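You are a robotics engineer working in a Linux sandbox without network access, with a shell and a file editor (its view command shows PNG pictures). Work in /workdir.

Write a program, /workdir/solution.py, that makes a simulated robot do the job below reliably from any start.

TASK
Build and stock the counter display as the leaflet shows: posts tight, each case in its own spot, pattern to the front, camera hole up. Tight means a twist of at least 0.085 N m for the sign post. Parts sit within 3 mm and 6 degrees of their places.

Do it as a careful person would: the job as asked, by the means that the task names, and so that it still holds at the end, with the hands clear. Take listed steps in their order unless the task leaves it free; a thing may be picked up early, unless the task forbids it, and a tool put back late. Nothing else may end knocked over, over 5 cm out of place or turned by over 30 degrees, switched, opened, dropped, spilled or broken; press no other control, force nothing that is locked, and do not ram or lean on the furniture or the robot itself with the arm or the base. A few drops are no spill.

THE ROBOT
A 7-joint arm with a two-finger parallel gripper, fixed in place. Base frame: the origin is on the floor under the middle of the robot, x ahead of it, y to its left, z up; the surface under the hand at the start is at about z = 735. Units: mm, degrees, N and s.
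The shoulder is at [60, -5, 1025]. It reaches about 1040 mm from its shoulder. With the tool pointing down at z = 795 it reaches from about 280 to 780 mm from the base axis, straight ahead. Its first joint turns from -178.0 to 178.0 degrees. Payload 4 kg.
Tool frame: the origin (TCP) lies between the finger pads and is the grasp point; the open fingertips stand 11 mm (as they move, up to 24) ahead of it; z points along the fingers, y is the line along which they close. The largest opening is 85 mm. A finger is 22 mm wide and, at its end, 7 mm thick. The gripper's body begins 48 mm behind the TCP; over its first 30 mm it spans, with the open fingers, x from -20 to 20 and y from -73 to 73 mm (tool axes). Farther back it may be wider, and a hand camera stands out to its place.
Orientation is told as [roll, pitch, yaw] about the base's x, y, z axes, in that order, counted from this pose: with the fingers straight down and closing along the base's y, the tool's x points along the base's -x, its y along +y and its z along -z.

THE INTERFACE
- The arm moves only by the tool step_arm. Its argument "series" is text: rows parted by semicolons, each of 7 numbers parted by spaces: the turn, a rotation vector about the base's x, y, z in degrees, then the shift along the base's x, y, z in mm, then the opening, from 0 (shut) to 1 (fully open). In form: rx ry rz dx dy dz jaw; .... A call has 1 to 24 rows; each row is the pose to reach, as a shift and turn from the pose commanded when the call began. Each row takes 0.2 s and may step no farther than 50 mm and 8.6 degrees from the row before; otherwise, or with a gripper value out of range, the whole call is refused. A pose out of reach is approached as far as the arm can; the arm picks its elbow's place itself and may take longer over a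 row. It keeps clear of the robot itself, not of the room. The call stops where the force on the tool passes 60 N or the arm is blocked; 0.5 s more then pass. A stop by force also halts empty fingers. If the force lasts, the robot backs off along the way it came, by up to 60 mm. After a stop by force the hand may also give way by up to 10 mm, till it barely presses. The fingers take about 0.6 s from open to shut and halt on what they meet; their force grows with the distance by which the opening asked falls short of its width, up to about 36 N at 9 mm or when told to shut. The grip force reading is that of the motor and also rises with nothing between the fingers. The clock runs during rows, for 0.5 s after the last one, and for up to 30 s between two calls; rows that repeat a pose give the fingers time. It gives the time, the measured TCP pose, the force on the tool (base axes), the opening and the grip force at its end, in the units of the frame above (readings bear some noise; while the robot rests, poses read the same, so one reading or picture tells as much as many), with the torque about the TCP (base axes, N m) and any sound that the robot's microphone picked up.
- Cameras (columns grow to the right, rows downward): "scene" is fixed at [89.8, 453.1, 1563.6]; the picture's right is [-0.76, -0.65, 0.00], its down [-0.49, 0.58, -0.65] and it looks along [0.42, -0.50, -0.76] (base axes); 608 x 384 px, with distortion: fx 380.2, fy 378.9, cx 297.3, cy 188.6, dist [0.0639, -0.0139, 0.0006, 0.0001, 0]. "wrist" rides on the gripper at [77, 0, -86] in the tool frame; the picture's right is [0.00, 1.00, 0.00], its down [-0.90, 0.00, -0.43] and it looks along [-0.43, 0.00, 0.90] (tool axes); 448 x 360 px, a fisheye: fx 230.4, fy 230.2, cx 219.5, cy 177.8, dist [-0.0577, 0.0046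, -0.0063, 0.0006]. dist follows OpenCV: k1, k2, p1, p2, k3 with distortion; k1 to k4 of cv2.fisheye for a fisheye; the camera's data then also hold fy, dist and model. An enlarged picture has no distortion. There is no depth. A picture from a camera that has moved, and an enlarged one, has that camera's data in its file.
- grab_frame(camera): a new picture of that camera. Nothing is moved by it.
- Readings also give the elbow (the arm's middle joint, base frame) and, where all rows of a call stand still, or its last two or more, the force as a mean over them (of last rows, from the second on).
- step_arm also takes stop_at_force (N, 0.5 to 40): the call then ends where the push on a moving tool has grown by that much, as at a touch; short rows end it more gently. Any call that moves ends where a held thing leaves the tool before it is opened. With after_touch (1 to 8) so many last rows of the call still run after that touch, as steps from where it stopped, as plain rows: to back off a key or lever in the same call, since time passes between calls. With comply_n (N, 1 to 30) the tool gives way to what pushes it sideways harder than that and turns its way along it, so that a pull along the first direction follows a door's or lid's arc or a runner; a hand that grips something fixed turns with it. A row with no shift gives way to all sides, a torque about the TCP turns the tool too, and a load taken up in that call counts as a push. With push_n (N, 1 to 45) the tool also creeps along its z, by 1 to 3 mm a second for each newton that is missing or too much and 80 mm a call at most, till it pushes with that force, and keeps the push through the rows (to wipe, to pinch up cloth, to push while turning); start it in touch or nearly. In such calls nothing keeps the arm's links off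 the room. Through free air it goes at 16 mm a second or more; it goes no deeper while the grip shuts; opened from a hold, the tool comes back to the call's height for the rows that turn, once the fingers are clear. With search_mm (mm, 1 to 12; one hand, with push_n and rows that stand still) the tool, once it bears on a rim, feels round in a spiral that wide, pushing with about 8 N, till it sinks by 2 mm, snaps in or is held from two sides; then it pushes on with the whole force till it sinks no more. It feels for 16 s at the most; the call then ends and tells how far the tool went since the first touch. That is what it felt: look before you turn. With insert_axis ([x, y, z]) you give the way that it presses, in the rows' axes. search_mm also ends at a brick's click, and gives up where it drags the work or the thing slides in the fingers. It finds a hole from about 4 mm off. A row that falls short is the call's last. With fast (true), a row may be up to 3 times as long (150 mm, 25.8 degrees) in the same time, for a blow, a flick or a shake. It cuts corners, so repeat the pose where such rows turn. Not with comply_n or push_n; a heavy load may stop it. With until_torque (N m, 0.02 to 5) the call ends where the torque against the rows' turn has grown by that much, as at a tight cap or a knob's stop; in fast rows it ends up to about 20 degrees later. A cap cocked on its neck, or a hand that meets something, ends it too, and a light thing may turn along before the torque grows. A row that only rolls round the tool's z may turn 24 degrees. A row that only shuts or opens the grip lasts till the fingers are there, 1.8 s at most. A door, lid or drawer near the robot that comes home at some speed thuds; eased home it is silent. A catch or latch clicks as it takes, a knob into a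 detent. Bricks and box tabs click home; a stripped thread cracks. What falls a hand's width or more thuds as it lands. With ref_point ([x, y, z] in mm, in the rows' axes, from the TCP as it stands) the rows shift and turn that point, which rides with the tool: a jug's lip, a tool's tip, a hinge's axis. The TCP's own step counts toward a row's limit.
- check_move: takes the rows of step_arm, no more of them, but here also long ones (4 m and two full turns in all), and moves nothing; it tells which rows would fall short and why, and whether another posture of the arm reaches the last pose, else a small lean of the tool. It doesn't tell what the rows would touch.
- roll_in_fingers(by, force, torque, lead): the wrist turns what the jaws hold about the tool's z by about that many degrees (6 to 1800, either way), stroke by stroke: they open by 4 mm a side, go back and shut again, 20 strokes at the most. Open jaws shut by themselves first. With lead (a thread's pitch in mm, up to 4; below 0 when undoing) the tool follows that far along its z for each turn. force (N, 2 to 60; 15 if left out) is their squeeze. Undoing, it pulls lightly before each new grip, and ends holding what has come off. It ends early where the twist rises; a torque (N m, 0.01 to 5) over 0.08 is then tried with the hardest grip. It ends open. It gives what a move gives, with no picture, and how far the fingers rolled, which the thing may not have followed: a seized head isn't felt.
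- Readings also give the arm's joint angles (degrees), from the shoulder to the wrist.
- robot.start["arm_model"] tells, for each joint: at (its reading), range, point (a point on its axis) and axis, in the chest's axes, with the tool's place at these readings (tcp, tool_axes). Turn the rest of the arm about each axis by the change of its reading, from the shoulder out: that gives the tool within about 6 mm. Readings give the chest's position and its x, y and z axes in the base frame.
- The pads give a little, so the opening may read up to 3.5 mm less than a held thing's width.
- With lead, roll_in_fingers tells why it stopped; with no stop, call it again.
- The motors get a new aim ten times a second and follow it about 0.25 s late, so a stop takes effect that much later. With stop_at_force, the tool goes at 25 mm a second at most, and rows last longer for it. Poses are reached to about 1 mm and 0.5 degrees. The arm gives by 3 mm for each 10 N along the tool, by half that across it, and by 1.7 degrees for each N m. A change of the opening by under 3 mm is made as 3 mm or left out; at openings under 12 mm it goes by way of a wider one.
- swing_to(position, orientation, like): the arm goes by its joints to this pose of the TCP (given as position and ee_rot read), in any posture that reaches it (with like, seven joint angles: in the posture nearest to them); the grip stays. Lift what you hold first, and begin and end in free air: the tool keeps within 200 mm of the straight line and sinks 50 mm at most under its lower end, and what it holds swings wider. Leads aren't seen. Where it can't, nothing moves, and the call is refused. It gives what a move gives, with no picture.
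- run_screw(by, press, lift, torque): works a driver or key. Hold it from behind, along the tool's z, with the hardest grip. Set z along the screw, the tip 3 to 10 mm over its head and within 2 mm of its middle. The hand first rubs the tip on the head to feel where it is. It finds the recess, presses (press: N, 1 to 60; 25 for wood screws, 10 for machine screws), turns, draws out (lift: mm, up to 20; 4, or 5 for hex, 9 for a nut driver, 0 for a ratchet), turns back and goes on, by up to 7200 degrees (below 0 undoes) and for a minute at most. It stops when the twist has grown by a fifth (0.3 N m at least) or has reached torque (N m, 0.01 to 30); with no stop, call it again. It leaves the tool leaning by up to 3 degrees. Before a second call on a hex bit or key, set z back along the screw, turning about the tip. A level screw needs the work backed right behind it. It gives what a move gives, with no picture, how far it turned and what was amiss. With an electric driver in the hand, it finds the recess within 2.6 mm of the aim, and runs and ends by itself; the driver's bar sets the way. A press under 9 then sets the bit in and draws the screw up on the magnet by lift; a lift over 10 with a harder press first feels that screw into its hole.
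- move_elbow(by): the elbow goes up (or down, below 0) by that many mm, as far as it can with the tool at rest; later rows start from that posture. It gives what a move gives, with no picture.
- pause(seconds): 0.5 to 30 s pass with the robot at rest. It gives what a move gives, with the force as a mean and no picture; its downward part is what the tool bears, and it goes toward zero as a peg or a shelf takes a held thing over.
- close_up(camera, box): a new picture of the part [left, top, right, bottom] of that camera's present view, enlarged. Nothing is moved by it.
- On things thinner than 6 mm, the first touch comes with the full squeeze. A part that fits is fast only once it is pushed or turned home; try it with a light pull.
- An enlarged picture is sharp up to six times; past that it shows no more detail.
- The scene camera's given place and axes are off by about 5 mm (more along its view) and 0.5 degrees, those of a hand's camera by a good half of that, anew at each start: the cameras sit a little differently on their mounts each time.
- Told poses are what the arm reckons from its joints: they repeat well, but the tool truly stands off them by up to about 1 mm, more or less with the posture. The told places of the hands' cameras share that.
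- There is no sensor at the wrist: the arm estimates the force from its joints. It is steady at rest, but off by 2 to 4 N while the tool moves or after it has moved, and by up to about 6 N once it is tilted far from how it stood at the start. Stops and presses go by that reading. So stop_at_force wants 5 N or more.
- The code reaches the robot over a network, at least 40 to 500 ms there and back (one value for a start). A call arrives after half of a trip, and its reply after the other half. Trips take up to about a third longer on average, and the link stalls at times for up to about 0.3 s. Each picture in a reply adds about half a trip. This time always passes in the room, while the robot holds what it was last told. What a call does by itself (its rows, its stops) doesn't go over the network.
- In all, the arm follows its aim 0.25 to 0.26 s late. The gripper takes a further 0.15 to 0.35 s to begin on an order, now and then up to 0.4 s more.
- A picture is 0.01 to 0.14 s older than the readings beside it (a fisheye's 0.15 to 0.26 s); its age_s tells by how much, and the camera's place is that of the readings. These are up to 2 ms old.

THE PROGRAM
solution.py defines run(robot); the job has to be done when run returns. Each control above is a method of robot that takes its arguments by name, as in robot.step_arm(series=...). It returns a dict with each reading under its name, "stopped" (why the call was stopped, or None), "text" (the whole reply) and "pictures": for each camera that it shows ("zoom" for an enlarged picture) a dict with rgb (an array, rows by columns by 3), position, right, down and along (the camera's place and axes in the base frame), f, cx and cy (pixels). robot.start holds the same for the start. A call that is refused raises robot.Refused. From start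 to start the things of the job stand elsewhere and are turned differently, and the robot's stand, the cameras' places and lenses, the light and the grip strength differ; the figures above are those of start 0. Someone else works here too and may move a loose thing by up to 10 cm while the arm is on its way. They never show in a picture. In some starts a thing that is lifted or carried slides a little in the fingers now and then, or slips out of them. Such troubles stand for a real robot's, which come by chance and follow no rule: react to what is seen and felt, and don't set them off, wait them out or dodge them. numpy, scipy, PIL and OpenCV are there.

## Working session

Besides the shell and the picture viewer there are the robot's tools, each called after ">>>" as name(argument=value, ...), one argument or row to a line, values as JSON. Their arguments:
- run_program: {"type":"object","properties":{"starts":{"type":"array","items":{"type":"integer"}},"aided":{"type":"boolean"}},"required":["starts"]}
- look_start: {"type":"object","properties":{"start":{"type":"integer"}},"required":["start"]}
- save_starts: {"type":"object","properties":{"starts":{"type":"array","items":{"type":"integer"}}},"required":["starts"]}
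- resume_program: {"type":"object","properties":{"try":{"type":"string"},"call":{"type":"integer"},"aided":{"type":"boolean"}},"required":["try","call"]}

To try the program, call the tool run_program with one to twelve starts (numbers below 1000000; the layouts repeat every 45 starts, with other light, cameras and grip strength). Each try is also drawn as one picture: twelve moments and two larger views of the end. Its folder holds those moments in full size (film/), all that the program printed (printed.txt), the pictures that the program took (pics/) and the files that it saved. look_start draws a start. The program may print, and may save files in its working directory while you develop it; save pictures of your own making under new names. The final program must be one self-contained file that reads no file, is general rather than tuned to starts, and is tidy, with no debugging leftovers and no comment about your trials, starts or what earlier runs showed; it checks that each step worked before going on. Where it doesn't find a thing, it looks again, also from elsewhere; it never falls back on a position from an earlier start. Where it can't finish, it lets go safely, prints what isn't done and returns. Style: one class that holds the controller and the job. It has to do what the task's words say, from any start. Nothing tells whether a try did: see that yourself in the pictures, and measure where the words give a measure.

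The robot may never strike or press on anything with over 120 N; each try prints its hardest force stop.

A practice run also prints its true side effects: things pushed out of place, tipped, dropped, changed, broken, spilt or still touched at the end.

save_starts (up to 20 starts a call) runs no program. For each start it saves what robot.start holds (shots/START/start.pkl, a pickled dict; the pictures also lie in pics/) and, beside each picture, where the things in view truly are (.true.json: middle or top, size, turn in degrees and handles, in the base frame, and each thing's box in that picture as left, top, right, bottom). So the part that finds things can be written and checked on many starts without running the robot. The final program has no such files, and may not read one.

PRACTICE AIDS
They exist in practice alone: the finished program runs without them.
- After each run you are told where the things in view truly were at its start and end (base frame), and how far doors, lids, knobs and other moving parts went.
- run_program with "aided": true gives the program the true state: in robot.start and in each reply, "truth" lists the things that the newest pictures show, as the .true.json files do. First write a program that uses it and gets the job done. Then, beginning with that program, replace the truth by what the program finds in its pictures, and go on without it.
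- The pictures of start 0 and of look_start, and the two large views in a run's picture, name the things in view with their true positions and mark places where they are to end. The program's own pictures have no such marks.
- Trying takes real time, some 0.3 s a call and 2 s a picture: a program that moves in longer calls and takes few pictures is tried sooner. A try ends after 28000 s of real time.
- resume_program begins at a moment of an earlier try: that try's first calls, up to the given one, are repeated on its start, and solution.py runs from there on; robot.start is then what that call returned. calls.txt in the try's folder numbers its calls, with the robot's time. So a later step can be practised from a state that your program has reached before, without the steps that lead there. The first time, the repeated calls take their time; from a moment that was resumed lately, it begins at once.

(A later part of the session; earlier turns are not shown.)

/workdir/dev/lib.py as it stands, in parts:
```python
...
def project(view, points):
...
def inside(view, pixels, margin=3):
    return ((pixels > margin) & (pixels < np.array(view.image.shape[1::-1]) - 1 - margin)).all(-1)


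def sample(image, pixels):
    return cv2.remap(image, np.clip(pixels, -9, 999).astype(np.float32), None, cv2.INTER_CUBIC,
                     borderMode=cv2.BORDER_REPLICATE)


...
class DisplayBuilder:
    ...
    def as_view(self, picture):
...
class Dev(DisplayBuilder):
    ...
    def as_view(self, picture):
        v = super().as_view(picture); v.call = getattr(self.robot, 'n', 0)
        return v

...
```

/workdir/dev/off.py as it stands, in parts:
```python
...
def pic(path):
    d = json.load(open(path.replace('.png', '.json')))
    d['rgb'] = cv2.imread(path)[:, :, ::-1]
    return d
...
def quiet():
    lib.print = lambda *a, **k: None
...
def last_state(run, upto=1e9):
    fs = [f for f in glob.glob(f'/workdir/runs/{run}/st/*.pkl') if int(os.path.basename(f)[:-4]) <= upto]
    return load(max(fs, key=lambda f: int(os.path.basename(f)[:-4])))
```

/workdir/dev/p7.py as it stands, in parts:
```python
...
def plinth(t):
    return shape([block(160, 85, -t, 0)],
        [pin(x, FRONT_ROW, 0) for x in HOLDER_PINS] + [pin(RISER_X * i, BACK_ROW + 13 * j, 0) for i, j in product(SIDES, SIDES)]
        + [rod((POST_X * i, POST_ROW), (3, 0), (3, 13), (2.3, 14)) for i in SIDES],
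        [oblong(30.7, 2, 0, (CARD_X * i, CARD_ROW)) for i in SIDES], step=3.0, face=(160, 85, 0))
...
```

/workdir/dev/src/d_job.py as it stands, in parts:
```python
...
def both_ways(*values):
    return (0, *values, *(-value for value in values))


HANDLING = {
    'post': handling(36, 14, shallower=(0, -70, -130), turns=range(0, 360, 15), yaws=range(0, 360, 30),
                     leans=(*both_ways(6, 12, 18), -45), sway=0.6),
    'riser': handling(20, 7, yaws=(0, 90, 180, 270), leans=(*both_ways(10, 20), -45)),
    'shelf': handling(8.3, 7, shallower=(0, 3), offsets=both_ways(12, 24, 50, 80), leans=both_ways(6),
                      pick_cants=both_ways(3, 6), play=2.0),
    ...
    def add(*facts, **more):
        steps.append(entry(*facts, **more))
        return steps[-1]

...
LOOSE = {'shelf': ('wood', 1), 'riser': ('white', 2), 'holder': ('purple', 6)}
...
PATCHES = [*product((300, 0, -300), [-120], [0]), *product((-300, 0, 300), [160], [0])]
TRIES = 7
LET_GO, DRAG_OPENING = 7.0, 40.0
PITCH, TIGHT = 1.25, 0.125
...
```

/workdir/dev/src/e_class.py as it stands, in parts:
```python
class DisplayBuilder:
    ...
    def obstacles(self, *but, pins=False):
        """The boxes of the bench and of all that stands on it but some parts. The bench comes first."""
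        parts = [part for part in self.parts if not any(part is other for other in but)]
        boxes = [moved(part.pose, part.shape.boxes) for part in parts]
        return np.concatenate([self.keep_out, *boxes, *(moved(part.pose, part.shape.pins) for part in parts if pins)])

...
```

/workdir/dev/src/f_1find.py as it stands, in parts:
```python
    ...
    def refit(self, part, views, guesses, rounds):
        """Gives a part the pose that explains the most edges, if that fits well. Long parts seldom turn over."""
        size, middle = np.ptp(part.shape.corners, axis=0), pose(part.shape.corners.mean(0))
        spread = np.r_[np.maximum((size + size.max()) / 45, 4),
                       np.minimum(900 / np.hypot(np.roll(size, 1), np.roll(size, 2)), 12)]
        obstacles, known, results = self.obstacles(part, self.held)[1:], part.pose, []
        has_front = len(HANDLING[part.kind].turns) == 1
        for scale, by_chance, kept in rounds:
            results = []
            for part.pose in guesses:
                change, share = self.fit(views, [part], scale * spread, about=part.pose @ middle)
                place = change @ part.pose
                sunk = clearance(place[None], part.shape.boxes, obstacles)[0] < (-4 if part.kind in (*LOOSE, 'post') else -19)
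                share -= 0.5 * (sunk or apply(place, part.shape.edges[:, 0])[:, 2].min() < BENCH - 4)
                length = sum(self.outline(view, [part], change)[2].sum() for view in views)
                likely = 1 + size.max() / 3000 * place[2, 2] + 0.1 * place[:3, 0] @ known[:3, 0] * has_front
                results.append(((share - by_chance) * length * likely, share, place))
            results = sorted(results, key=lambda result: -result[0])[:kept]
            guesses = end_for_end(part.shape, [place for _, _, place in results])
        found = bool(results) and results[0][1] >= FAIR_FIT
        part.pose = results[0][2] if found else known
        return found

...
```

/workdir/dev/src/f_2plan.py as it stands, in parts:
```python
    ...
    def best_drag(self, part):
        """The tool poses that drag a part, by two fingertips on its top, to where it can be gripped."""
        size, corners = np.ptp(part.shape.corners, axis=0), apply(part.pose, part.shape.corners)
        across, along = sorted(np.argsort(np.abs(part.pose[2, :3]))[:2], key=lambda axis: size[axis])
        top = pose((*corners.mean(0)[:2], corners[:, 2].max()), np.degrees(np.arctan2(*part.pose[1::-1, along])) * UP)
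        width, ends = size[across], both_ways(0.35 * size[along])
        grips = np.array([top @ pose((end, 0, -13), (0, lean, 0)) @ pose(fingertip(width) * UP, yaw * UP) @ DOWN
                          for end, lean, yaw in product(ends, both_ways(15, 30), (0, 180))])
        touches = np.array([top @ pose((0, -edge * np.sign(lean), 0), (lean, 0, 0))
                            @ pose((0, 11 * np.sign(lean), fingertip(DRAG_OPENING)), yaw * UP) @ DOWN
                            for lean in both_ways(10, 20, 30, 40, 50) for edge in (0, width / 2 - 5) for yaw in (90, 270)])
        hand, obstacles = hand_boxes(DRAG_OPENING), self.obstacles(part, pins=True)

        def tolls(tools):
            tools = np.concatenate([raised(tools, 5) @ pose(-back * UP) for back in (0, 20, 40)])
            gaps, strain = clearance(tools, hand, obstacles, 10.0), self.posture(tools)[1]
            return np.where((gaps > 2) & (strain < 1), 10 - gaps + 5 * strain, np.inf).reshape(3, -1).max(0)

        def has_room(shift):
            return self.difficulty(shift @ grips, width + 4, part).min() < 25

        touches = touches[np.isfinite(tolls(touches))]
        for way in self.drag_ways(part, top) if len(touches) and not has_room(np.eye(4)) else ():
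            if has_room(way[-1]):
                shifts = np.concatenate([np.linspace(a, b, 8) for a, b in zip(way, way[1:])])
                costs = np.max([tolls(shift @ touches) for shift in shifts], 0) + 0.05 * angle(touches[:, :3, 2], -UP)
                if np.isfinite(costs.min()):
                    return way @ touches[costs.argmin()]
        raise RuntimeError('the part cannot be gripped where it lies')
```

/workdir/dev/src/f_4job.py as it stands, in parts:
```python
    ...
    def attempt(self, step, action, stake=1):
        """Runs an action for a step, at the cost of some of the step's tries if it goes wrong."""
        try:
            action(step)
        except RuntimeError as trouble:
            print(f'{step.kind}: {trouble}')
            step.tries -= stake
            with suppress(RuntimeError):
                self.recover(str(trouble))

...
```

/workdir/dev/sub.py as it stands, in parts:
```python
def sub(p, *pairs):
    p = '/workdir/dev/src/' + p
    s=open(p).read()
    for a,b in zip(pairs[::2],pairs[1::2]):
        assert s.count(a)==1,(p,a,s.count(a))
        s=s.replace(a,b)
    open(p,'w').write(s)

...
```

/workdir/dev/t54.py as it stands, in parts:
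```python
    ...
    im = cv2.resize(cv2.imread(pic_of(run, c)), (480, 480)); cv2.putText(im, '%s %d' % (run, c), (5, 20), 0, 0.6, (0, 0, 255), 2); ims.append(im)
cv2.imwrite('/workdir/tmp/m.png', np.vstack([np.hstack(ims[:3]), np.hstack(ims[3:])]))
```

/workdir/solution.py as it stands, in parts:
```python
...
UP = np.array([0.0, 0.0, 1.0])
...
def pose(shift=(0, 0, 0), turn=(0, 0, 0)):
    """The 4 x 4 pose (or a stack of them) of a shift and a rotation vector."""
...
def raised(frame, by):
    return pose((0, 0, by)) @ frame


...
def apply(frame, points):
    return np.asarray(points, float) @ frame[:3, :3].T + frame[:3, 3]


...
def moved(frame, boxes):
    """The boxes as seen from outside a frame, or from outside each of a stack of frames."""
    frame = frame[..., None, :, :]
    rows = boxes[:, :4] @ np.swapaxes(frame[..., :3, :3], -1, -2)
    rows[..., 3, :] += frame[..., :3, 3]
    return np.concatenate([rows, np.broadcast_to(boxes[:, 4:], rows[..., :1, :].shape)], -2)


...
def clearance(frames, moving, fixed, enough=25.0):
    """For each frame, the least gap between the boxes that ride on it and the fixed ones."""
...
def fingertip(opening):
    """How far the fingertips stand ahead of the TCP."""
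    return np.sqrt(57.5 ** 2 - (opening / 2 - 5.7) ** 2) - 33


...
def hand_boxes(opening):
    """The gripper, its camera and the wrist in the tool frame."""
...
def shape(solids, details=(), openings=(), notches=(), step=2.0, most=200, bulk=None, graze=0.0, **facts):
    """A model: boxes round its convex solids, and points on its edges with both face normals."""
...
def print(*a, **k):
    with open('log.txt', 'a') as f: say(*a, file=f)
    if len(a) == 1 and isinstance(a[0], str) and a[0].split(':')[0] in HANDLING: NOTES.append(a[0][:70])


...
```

```bash
cd /workdir/dev; cat mk.sh; sed -n 130,200p src/c_vision.py; cat > fin.sh <<'E'
#!/bin/bash
cd /workdir/dev/src
python - <<'P'
r = lambda f: open(f).read().strip('\n')
top = '\n\n\n'.join(r(f) for f in ('a_geom.py', 'b_shapes.py', 'c_vision.py', 'd_job.py'))
cls = '\n\n'.join(r(f) for f in ('e_class.py', 'f_1find.py', 'f_2plan.py', 'f_3act.py', 'f_4job.py'))
open('/workdir/solution.py', 'w').write(top + '\n\n\n' + cls + '\n\n\n' + r('main_final.py') + '\n')
P
E
chmod +x fin.sh; ./fin.sh; cd /workdir; wc solution.py; python -m pyflakes solution.py 2>&1 | head; awk 'length>120 {print FILENAME":"NR": "length": "$0}' solution.py; python - <<'E'
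import ast, re, collections
s = open('/workdir/solution.py').read(); t = ast.parse(s)
names = set()
for n in ast.walk(t):
    if isinstance(n, (ast.FunctionDef, ast.ClassDef)): names.add(n.name)
    if isinstance(n, ast.Name) and isinstance(n.ctx, ast.Store): names.add(n.id)
    if isinstance(n, ast.Attribute) and isinstance(n.ctx, ast.Store): names.add(n.attr)
    if isinstance(n, ast.arg): names.add(n.arg)
    if isinstance(n, ast.alias): names.add(n.asname or n.name)
print([n for n in names if len(re.findall(r'\b%s\b' % n, s)) < 2])
for f in ast.walk(t):
    if isinstance(f, ast.FunctionDef):
        st = {n.id for n in ast.walk(f) if isinstance(n, ast.Name) and isinstance(n.ctx, ast.Store)} | {a.arg for a in f.args.args}
        ld = {n.id for n in ast.walk(f) if isinstance(n, ast.Name) and isinstance(n.ctx, ast.Load)}
        if st - ld - {'_', 'self'} and f.name != 'handling': print(f.name, st - ld)
E
```

```text
#!/bin/sh
# usage: mk.sh main.py  -> solution.py
cd /workdir/dev/src
cat a_geom.py b_shapes.py c_vision.py d_job.py e_class.py f_*.py harness.py > ../lib.py 2>/dev/null
[ -n "$1" ] && cat ../lib.py $1 > /workdir/solution.py
python -c "import ast;ast.parse(open('/workdir/solution.py').read())"
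def importance(rows, weights):
    """What each point counts for: half by its length of edge, half by its rarity."""
    return (weights / weights.sum() + rarity(rows, weights)) / 2


def robust_step(rows, offsets, trust, gates, lines, so_far, spread):
    """The least-squares step that brings the edges together, heedless of stray matches.

    Light on a bevel shifts a whole edge, so the points of one line are allowed a common error.
    """
    step, prior = np.zeros(len(spread)), 1 / np.array(spread, float) ** 2
    table, owner = np.c_[rows, offsets], np.eye(lines.max() + 1)[lines]
    for power in (1, 1, 2, 2):
        weights = trust / (1 + (2.5 * (rows @ step - offsets) / gates) ** 2) ** power
        weighted = table * weights[:, None]
        common = owner.T @ weighted
        sums = table.T @ weighted - common.T @ (common / (weights @ owner + BEVEL ** -2)[:, None])
        step = np.linalg.solve(sums[:-1, :-1] + np.diag(prior), sums[:-1, -1] - prior * so_far)
    return step


def edge_maps(view, radius, colour):
    """For each of eight directions, the strongest edge of that direction within a radius of each pixel."""
    if 0 not in view.maps:
        dx, dy = (cv2.Sobel(view.image, -1, *d) / 8 for d in ((1, 0), (0, 1)))
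        xx, yy, xy = dot(dx, dx), dot(dy, dy), dot(dx, dy)
        turns = np.arange(8, dtype=np.float32)[:, None, None] * np.float32(np.pi / 4)
        across = np.sqrt(np.abs((xx + yy - (xx - yy) * np.cos(turns)) / 2 - xy * np.sin(turns)))
        strength = np.maximum(across - np.roll(across, 4, 0) - 0.5, 0)
        view.maps[0] = strength / (strength + 5)
    if (radius, colour) not in view.maps:
        square = np.ones((2 * (radius // 2) + 1,) * 2)
        view.maps[radius, colour] = np.array([cv2.GaussianBlur(cv2.dilate(layer, square), (0, 0), radius / 2)
                                              for layer in view.maps[0] * favour(view, colour)])
    return view.maps[radius, colour]


def edge_score(view, points, tangents, frame, spread, colour):
    """A function that tells how well each of many moves, in units of the spread, puts the points on edges."""
    points, tangents = points[::len(points) // 350 + 1], tangents[::len(points) // 350 + 1]
    pixels = project(view, points)
    along = unit(project(view, points + 0.05 * tangents) - pixels)
    layers = np.rint(np.arctan2(along[:, 1], along[:, 0]) * 8 / np.pi).astype(int) % 8
    motion = np.array([project(view, apply(frame @ pose(step[:3], step[3:]) @ inv(frame), points)) - pixels
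                       for step in np.diag(spread) / 10]) * 10
    scale = np.sqrt((motion ** 2).sum(axis=(0, 2)).mean())
    counts = importance(dot(motion, along[:, ::-1] * (1, -1)).T, np.full(len(points), 0.01 / len(points)))

    def score(tries, width):
        maps = edge_maps(view, 2 ** int(np.clip(np.log2(0.4 * width * scale), 0, 4)), colour)
        at = np.clip(np.rint(pixels + np.tensordot(tries, motion, 1)), 0, np.array(maps.shape[:0:-1]) - 1).astype(int)
        return maps[layers, at[..., 1], at[..., 0]] @ counts

    return score


def wide_step(scores):
    """The move that scores best, out of many tried in ever narrower clouds."""
    chance, best = np.random.default_rng(0), np.zeros((1, 6))
    for width in (1.3, 0.6, 0.3, 0.15, 0.07):
        tries = np.vstack([best, best[chance.integers(len(best), size=1500)] + width * chance.normal(size=(1500, 6))])
        merit = np.mean([score(tries, width) for score in scores], 0) - 0.003 * dot(tries, tries)
        best = tries[np.argsort(-merit)[:int(200 * width)]]
    return best[0]


  1888  12764 104042 solution.py
python3.13: No module named pyflakes
solution.py:547: 131:                      cants=both_ways(2, 3.5, 5, 6), shorts=(1, 5), play=3.5, bias=-0.4, dip=4.5, wobble=2.0, aside=28.0, sag=24.0),
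solution.py:549: 129:                      leans=both_ways(8, 10, 13, 17, 22, 28, 36, 44), cants=both_ways(3, 6), shorts=(1.5,), squeeze=2.0, sag=8.0),
solution.py:785: 121:         places = [] if self.plinth is None else apply(self.plinth.pose, list(product((-260, 0, 260), (-130, -200), [0])))
solution.py:1236: 126:                 sunk = clearance(place[None], part.shape.boxes, obstacles)[0] < (-4 if part.kind in (*LOOSE, 'post') else -19)
solution.py:1323: 126:         costs += 10 * (25 - clearance(raised(places, 25 * (part.kind == 'post')), part.shape.boxes, self.obstacles(part)[1:]))
solution.py:1339: 125:         lever = norm((tools @ (0, 0, fingertip(width), 1))[:, :2] - apply(part.pose, part.shape.corners.mean(0))[:2], axis=1)
solution.py:1341: 121:         costs += 1e3 * ((lifts > 9) | (clearance(tools, hand_boxes(width)[12:], moved(part.pose, part.shape.boxes)) < 2))
solution.py:1431: 123:                             for lean in both_ways(10, 20, 30, 40, 50) for edge in (0, width / 2 - 5) for yaw in (90, 270)])
solution.py:1857: 122:             ready = [step for step in open_steps if not step.done and all(on.done and not on.part.lost for on in step.on)]
['__init__']
```

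```bash
cd /workdir/dev; cat > e20.py <<'E'
from sub import *
sub('d_job.py',
"""                     cants=both_ways(2, 3.5, 5, 6), shorts=(1, 5), play=3.5, bias=-0.4, dip=4.5, wobble=2.0, aside=28.0, sag=24.0),
""", """                     cants=both_ways(2, 3.5, 5, 6), shorts=(1, 5), play=3.5, bias=-0.4, dip=4.5, wobble=2.0,
                     aside=28.0, sag=24.0),
""",
"""                     leans=both_ways(8, 10, 13, 17, 22, 28, 36, 44), cants=both_ways(3, 6), shorts=(1.5,), squeeze=2.0, sag=8.0),
""", """                     leans=both_ways(8, 10, 13, 17, 22, 28, 36, 44), cants=both_ways(3, 6), shorts=(1.5,),
                     squeeze=2.0, sag=8.0),
""",
"""TRIES = 7
""", """FOREGROUND = list(product((-260, 0, 260), (-130, -200), [0]))
TRIES = 7
""")
sub('e_class.py',
"apply(self.plinth.pose, list(product((-260, 0, 260), (-130, -200), [0])))", "apply(self.plinth.pose, FOREGROUND)")
sub('f_1find.py',
"""        has_front = len(HANDLING[part.kind].turns) == 1
""", """        has_front = len(HANDLING[part.kind].turns) == 1
        deepest = 4 if part.kind in (*LOOSE, 'post') else 19
""",
"""[0] < (-4 if part.kind in (*LOOSE, 'post') else -19)
""", """[0] < -deepest
""")
sub('f_2plan.py',
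"""        costs += 10 * (25 - clearance(raised(places, 25 * (part.kind == 'post')), part.shape.boxes, self.obstacles(part)[1:]))
""", """        gaps = clearance(raised(places, 25 * (part.kind == 'post')), part.shape.boxes, self.obstacles(part)[1:])
        costs += 10 * (25 - gaps)
""",
"""        lever = norm((tools @ (0, 0, fingertip(width), 1))[:, :2] - apply(part.pose, part.shape.corners.mean(0))[:2], axis=1)
""", """        tips = (tools @ pose(fingertip(width) * UP))[:, :3, 3]
        lever = norm((tips - apply(part.pose, part.shape.corners.mean(0)))[:, :2], axis=1)
        palm_gaps = clearance(tools, hand_boxes(width)[12:], moved(part.pose, part.shape.boxes))
""",
"""        costs += 1e3 * ((lifts > 9) | (clearance(tools, hand_boxes(width)[12:], moved(part.pose, part.shape.boxes)) < 2))
""", """        costs += 1e3 * ((lifts > 9) | (palm_gaps < 2))
""",
"""                            for lean in both_ways(10, 20, 30, 40, 50) for edge in (0, width / 2 - 5) for yaw in (90, 270)])
""", """                            for lean, edge, yaw in product(both_ways(10, 20, 30, 40, 50), (0, width / 2 - 5), (90, 270))])
""".replace("for lean, edge, yaw in product(both_ways(10, 20, 30, 40, 50), (0, width / 2 - 5), (90, 270))])", "for lean, edge, yaw in product(leans, (0, width / 2 - 5), (90, 270))])"),
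"""        width, ends = size[across], both_ways(0.35 * size[along])
""", """        width, ends, leans = size[across], both_ways(0.35 * size[along]), both_ways(10, 20, 30, 40, 50)
""")
sub('f_4job.py',
"""            ready = [step for step in open_steps if not step.done and all(on.done and not on.part.lost for on in step.on)]
""", """            ready = [step for step in open_steps
                     if not step.done and all(on.done and not on.part.lost for on in step.on)]
""",
"""        except RuntimeError as trouble:
            print(f'{step.kind}: {trouble}')
            step.tries -= stake
            with suppress(RuntimeError):""", """        except TROUBLES as trouble:
            print(f'{step.kind}: {trouble}')
            step.tries -= stake
            with suppress(*TROUBLES):""",
"""        except RuntimeError as trouble:
            print(trouble)""", """        except TROUBLES as trouble:
            print(trouble)""")
sub('d_job.py', "TRIES = 7\n", "# A step that went wrong, and a calculation that had no answer.\nTROUBLES = RuntimeError, ValueError\nTRIES = 7\n")
E
python e20.py; ./mk.sh; ./fin.sh; cd /workdir; awk 'length>120 {print FILENAME":"NR": "length": "$0}' solution.py; sed -n 505,600p solution.py; grep -n "#" solution.py | grep -v "# ----" | cut -c1-150; cd dev; python t53.py -45,625,-95,11 -90,425,5,8 | grep -A2 "^-"; python t37.py 054_start105:264
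```

```text
    for width in (1.3, 0.6, 0.3, 0.15, 0.07):
        tries = np.vstack([best, best[chance.integers(len(best), size=1500)] + width * chance.normal(size=(1500, 6))])
        merit = np.mean([score(tries, width) for score in scores], 0) - 0.003 * dot(tries, tries)
        best = tries[np.argsort(-merit)[:int(200 * width)]]
    return best[0]


# ---------------------------------------------------------------- the job

def handling(depth, entry, shallower=(0,), turns=(0, 180), yaws=(0, 180), offsets=(0,), leans=(0,), cants=(0,),
             shorts=(0.4,), pick_cants=(0,), squeeze=12.0, play=9.0, bias=0.0, dip=0.0, wobble=0.4,
             aside=0.0, sag=18.0, sway=2.0, rise=0.0):
    """How a kind of part may be held and set down.

    depth, shallower: how far the fingertips reach below its top, and how much less will do.
    entry: how far above its seat it meets its pins or slot.
    turns: the ways round in which it fits. yaws, offsets, leans: of the hand on the part.
    cants, shorts: how far it may be tipped, and how far above its seat it may be, when it is let go.
    rise: how much higher it is let go for each degree that it is tipped, so that it does not bind on long pins.
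    play: how far short of that it may stop and still be safe in its seat.
    bias: how far behind the middle of its slot it enters best. dip: how far the end under the camera leads.
    wobble: how far it may tip or twist between the pads. aside: how far in front of its seat it is first measured.
    sag: the room that is kept under it on its way, in case it slides. sway: how far a slide may take it sideways.
    """
    return SimpleNamespace(**locals())


def both_ways(*values):
    return (0, *values, *(-value for value in values))


HANDLING = {
    'post': handling(36, 14, shallower=(0, -70, -130), turns=range(0, 360, 15), yaws=range(0, 360, 30),
                     leans=(*both_ways(6, 12, 18), -45), sway=0.6),
    'riser': handling(20, 7, yaws=(0, 90, 180, 270), leans=(*both_ways(10, 20), -45)),
    'shelf': handling(8.3, 7, shallower=(0, 3), offsets=both_ways(12, 24, 50, 80), leans=both_ways(6),
                      pick_cants=both_ways(3, 6), play=2.0),
    'holder': handling(20, 7, shallower=(0, 7), offsets=both_ways(12, 24), leans=both_ways(7, 14, 22),
                       cants=both_ways(4, 8, 10, 12)),
    'sign': handling(22, 22, turns=(0,), leans=both_ways(8, 16), cants=both_ways(3, 5, 7, 9), rise=1.4, aside=22.0,
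                     sag=4.0),
    'case': handling(22, 18, turns=(0,), offsets=(33,), leans=both_ways(7, 14, 21, 28, 35),
                     cants=both_ways(2, 3.5, 5, 6), shorts=(1, 5), play=3.5, bias=-0.4, dip=4.5, wobble=2.0,
                     aside=28.0, sag=24.0),
    'card': handling(16, SLOT_DEPTH, turns=(0,), yaws=(90, 270), offsets=(0, 6.5),
                     leans=both_ways(8, 10, 13, 17, 22, 28, 36, 44), cants=both_ways(3, 6), shorts=(1.5,),
                     squeeze=2.0, sag=8.0),
}


def leaflet():
    """The leaflet's steps: kind, colour, seat on the plinth, and the earlier steps whose parts carry it."""
    steps = []

    def entry(kind, colour, place, on=(), yaw=0):
        return SimpleNamespace(kind=kind, colour=colour, seat=pose(place, yaw * UP), on=list(on),
                               part=None, done=kind == 'slot', tries=TRIES, turned=0.0)

    def add(*facts, **more):
        steps.append(entry(*facts, **more))
        return steps[-1]

    deck = RISER_TOP + SHELF_TOP
    posts = [add('post', None, (POST_X * side, POST_ROW, 0)) for side in SIDES]
    risers = [add('riser', 'white', (RISER_X * side, BACK_ROW, 0), yaw=90) for side in SIDES]
    shelf = add('shelf', 'wood', (0, BACK_ROW, RISER_TOP), risers)
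    back = [add('holder', 'purple', (x, BACK_ROW, deck), [shelf]) for x in COLUMNS]
    front = [add('holder', 'purple', (x, FRONT_ROW, 0)) for x in COLUMNS]
    add('sign', 'purple', (0, POST_ROW, SHOULDER), posts)
    for holder, colour in zip(back + front, CASE_COLOURS):
        add('case', colour, holder.seat[:3, 3] + HOLDER_FLOOR * UP, [holder])
    for side, colour in zip(SIDES, ('yellow', 'red')):
        slot = entry('slot', None, (CARD_X * side, CARD_ROW, 0))
        add('card', colour, slot.seat[:3, 3] - SLOT_DEPTH * UP, [slot])
    return steps


CASE_COLOURS = ('teal', 'orange', 'yellow', 'white', 'blue', 'green')
# What the tray holds, on its own pins and in its own slots.
TRAY = [('post', None, pose((-80, 60, 0))), ('post', None, pose((-20, 60, 0))),
        ('sign', 'purple', pose((60, 0, 0), -90 * UP)),
        ('card', 'yellow', pose((-55, -75, -SLOT_DEPTH))), ('card', 'red', pose((-55, -25, -SLOT_DEPTH)))]
# The cases lean a little to the front in their rack.
RACK = [('case', None, pose((0, y, -15), (2, 0, 0))) for y in RACK_ROWS]
LOOSE = {'shelf': ('wood', 1), 'riser': ('white', 2), 'holder': ('purple', 6)}
# How far a part may be off from where it is expected: shifts and turns in its own frame.
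SPREADS = {'post': (1, 1, 0.7, 0.7, 0.7, 0.01), 'sign': (1.5, 1.5, 1, 1.5, 0.2, 1), 'card': (1.5, 1.5, 1, 4, 0.2, 1),
           'case': (1.5, 1.5, 0.8, 2, 0.1, 1), 'riser': (2, 2, 2, 2, 2, 2), 'shelf': (2, 2, 1.5, 0.3, 0.5, 1),
           'holder': (2.5, 2.5, 3, 2.5, 2.5, 2)}
STAND_SPREAD, SEATED = (1.5, 1.5, 0.5, 0.03, 0.03, 0.5), (1, 1, 0.4, 0.05, 0.05, 0.7)
# For a fallen part: how widely a round searches, what share of edges fits by chance, and how many poses it keeps.
FALLEN_ROUNDS = ((1.0, 0.5, 8), (0.7, 0.55, 3), (0.3, 0.65, 1))
PATCHES = [*product((300, 0, -300), [-120], [0]), *product((-300, 0, 300), [160], [0])]
FOREGROUND = list(product((-260, 0, 260), (-130, -200), [0]))
# A step that went wrong, and a calculation that had no answer.
TROUBLES = RuntimeError, ValueError
310:# Bounds of log(red / green) and log(blue / green) in a picture without a colour cast.
583:# What the tray holds, on its own pins and in its own slots.
587:# The cases lean a little to the front in their rack.
590:# How far a part may be off from where it is expected: shifts and turns in its own frame.
595:# For a fallen part: how widely a round searches, what share of edges fits by chance, and how many poses it keeps.
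599:# A step that went wrong, and a calculation that had no answer.
606:# How far a held part may have slid down and swung, the likeliest first.
-45,625,-95,11 [ 768.02  131.71  756.1     0.      0.   -135.16]
   2 + 10 hold [ 3.  0. 54.  0.  8.  0.] pick reach 688 strain 0.00 place reach 694 strain 0.00 end [ 0.   0.7 13.4  9.  -0.   0. ]
   2 + 10 hold [  3.   0.  54.   0.   8. 180.] pick reach 688 strain 0.00 place reach 694 strain 0.00 end [ 0.   0.7 13.4  9.  -0.   0. ]
--
-90,425,5,8 [455.61 242.8  736.25  -0.64   2.8   89.65]
   20 + 35 hold [12. -0. 37. -0. -0.  0.] pick reach 488 strain 0.00 place reach 298 strain 0.45 end [  0.    0.4   2.9  -0.  -18.8 179. ]
   23 + 34 hold [24.  0. 37. -0. -0.  0.] pick reach 495 strain 0.00 place reach 303 strain 0.41 end [  0.    0.4   2.9  -0.  -18.8 179. ]
054_start105:264 holder [-256.   80.   27.] [-0. -0.  1.] cost 8 False [-3.  0. 31.] [ 0.12 -0.   -0.99]
```

```bash
cd /workdir/dev; cat > t55.py <<'E'
from off import *
quiet()
tiles = []
for k in range(20, 30):
    run = '052_start%d' % k
    b = last_state(run, 45)
    frame = b.tray.pose @ pose((0, 150, -22), (-25, 0, 0))
    x, z = np.meshgrid(np.linspace(-190, 250, 440), np.linspace(320, 0, 320))
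    P = apply(frame, np.dstack([x, 0 * x + 8, z]))
    best = (0, None)
    for f in sorted(glob.glob('/workdir/runs/%s/pics/*wrist.png' % run))[:40]:
        d = pic(f); v = b.as_view(d)
        u = project(v, P[::8, ::8]); ok = inside(v, u) & (norm(u - v.centre, axis=-1) < 215)
        area = np.abs(np.cross(np.dstack([np.diff(u, axis=0)[:, :-1], 0 * u[1:, 1:, 0]]), np.dstack([np.diff(u, axis=1)[:-1], 0 * u[1:, 1:, 0]]))[..., 2])
        s = (np.minimum(area, 40) * ok[1:, 1:]).sum() * ok.mean() ** 2
        if s > best[0]: best = (s, v, d)
    v = best[1]
    im = sample(np.asarray(best[2]['rgb'], np.float32), project(v, P)).clip(0, 255).astype(np.uint8)[:, :, ::-1].copy()
    cv2.putText(im, str(k), (5, 25), 0, 0.8, (0, 0, 255), 2); tiles.append(im)
tiles += [tiles[0] * 0] * 2
cv2.imwrite('/workdir/tmp/m.png', np.vstack([np.hstack(tiles[i:i + 4]) for i in (0, 4, 8)]))
E
python t55.py
```

```text
(no output)
```

View /workdir/tmp/m.png

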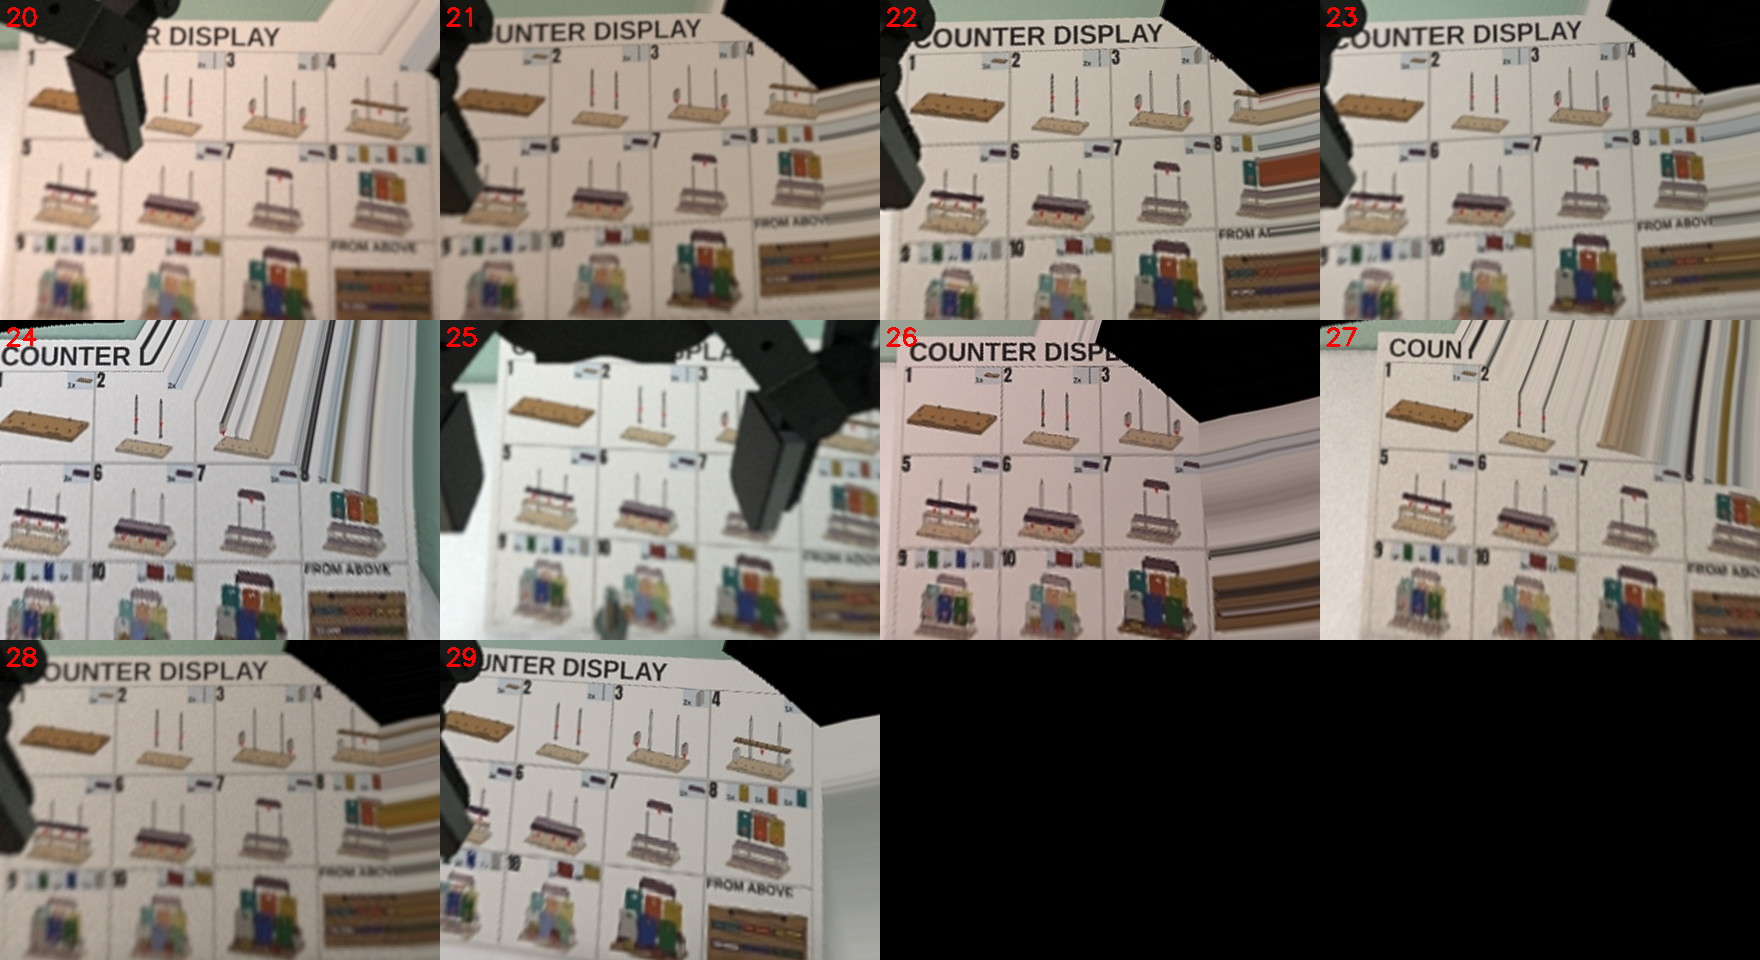

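View /workdir/runs/054_start69/film.png

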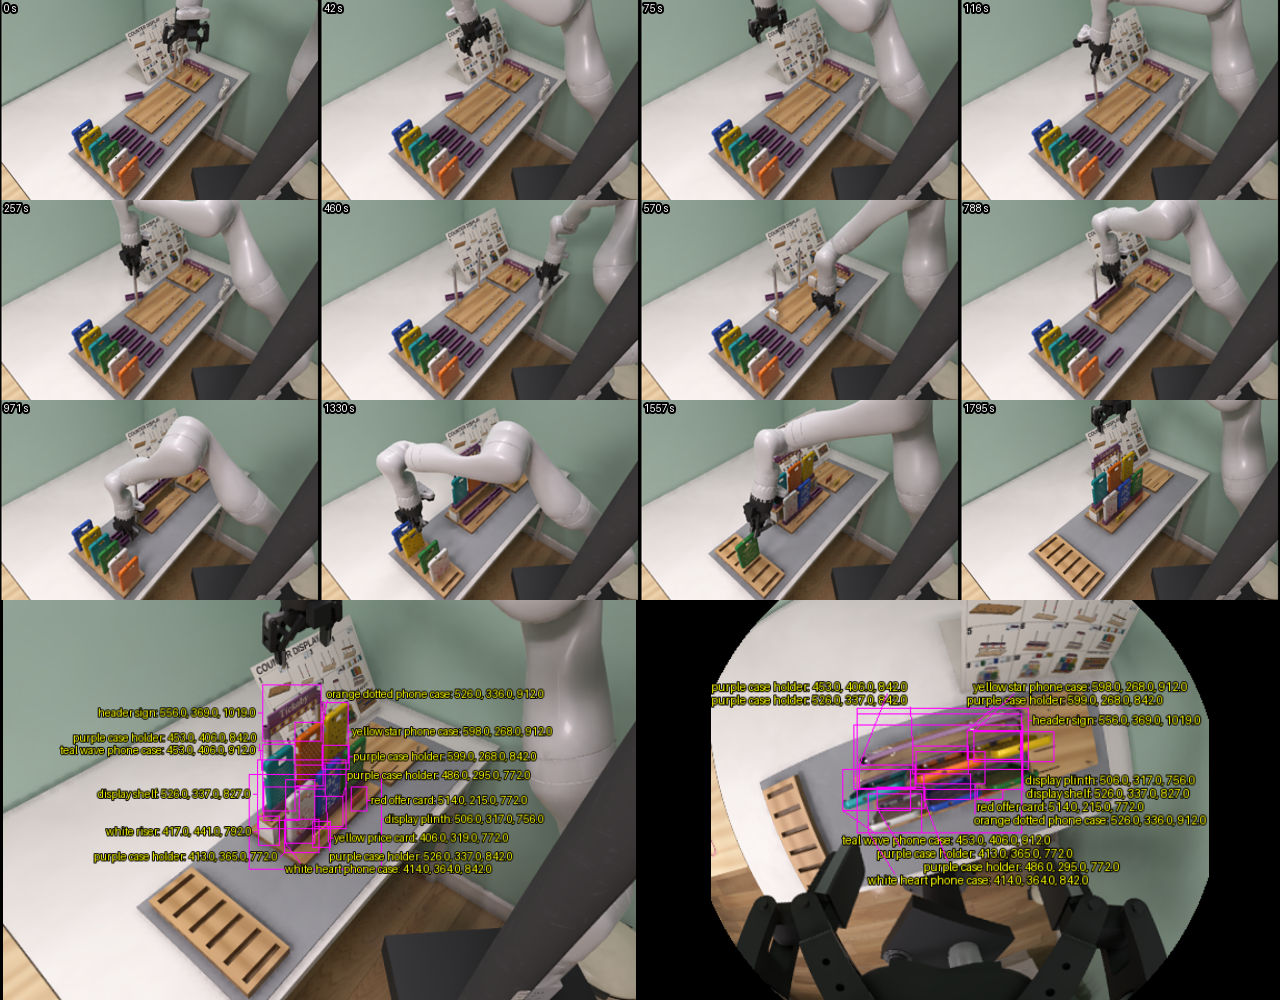

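```bash
cd /workdir; ls; wc -l solution.py; python -c "import ast;ast.parse(open('solution.py').read());print('ok')"; ls runs | tail -5
```

```text
dev
pics
runs
shots
solution.py
start0
tmp
1898 solution.py
ok
054_start108
054_start109
054_start65
054_start69
054_start72
```

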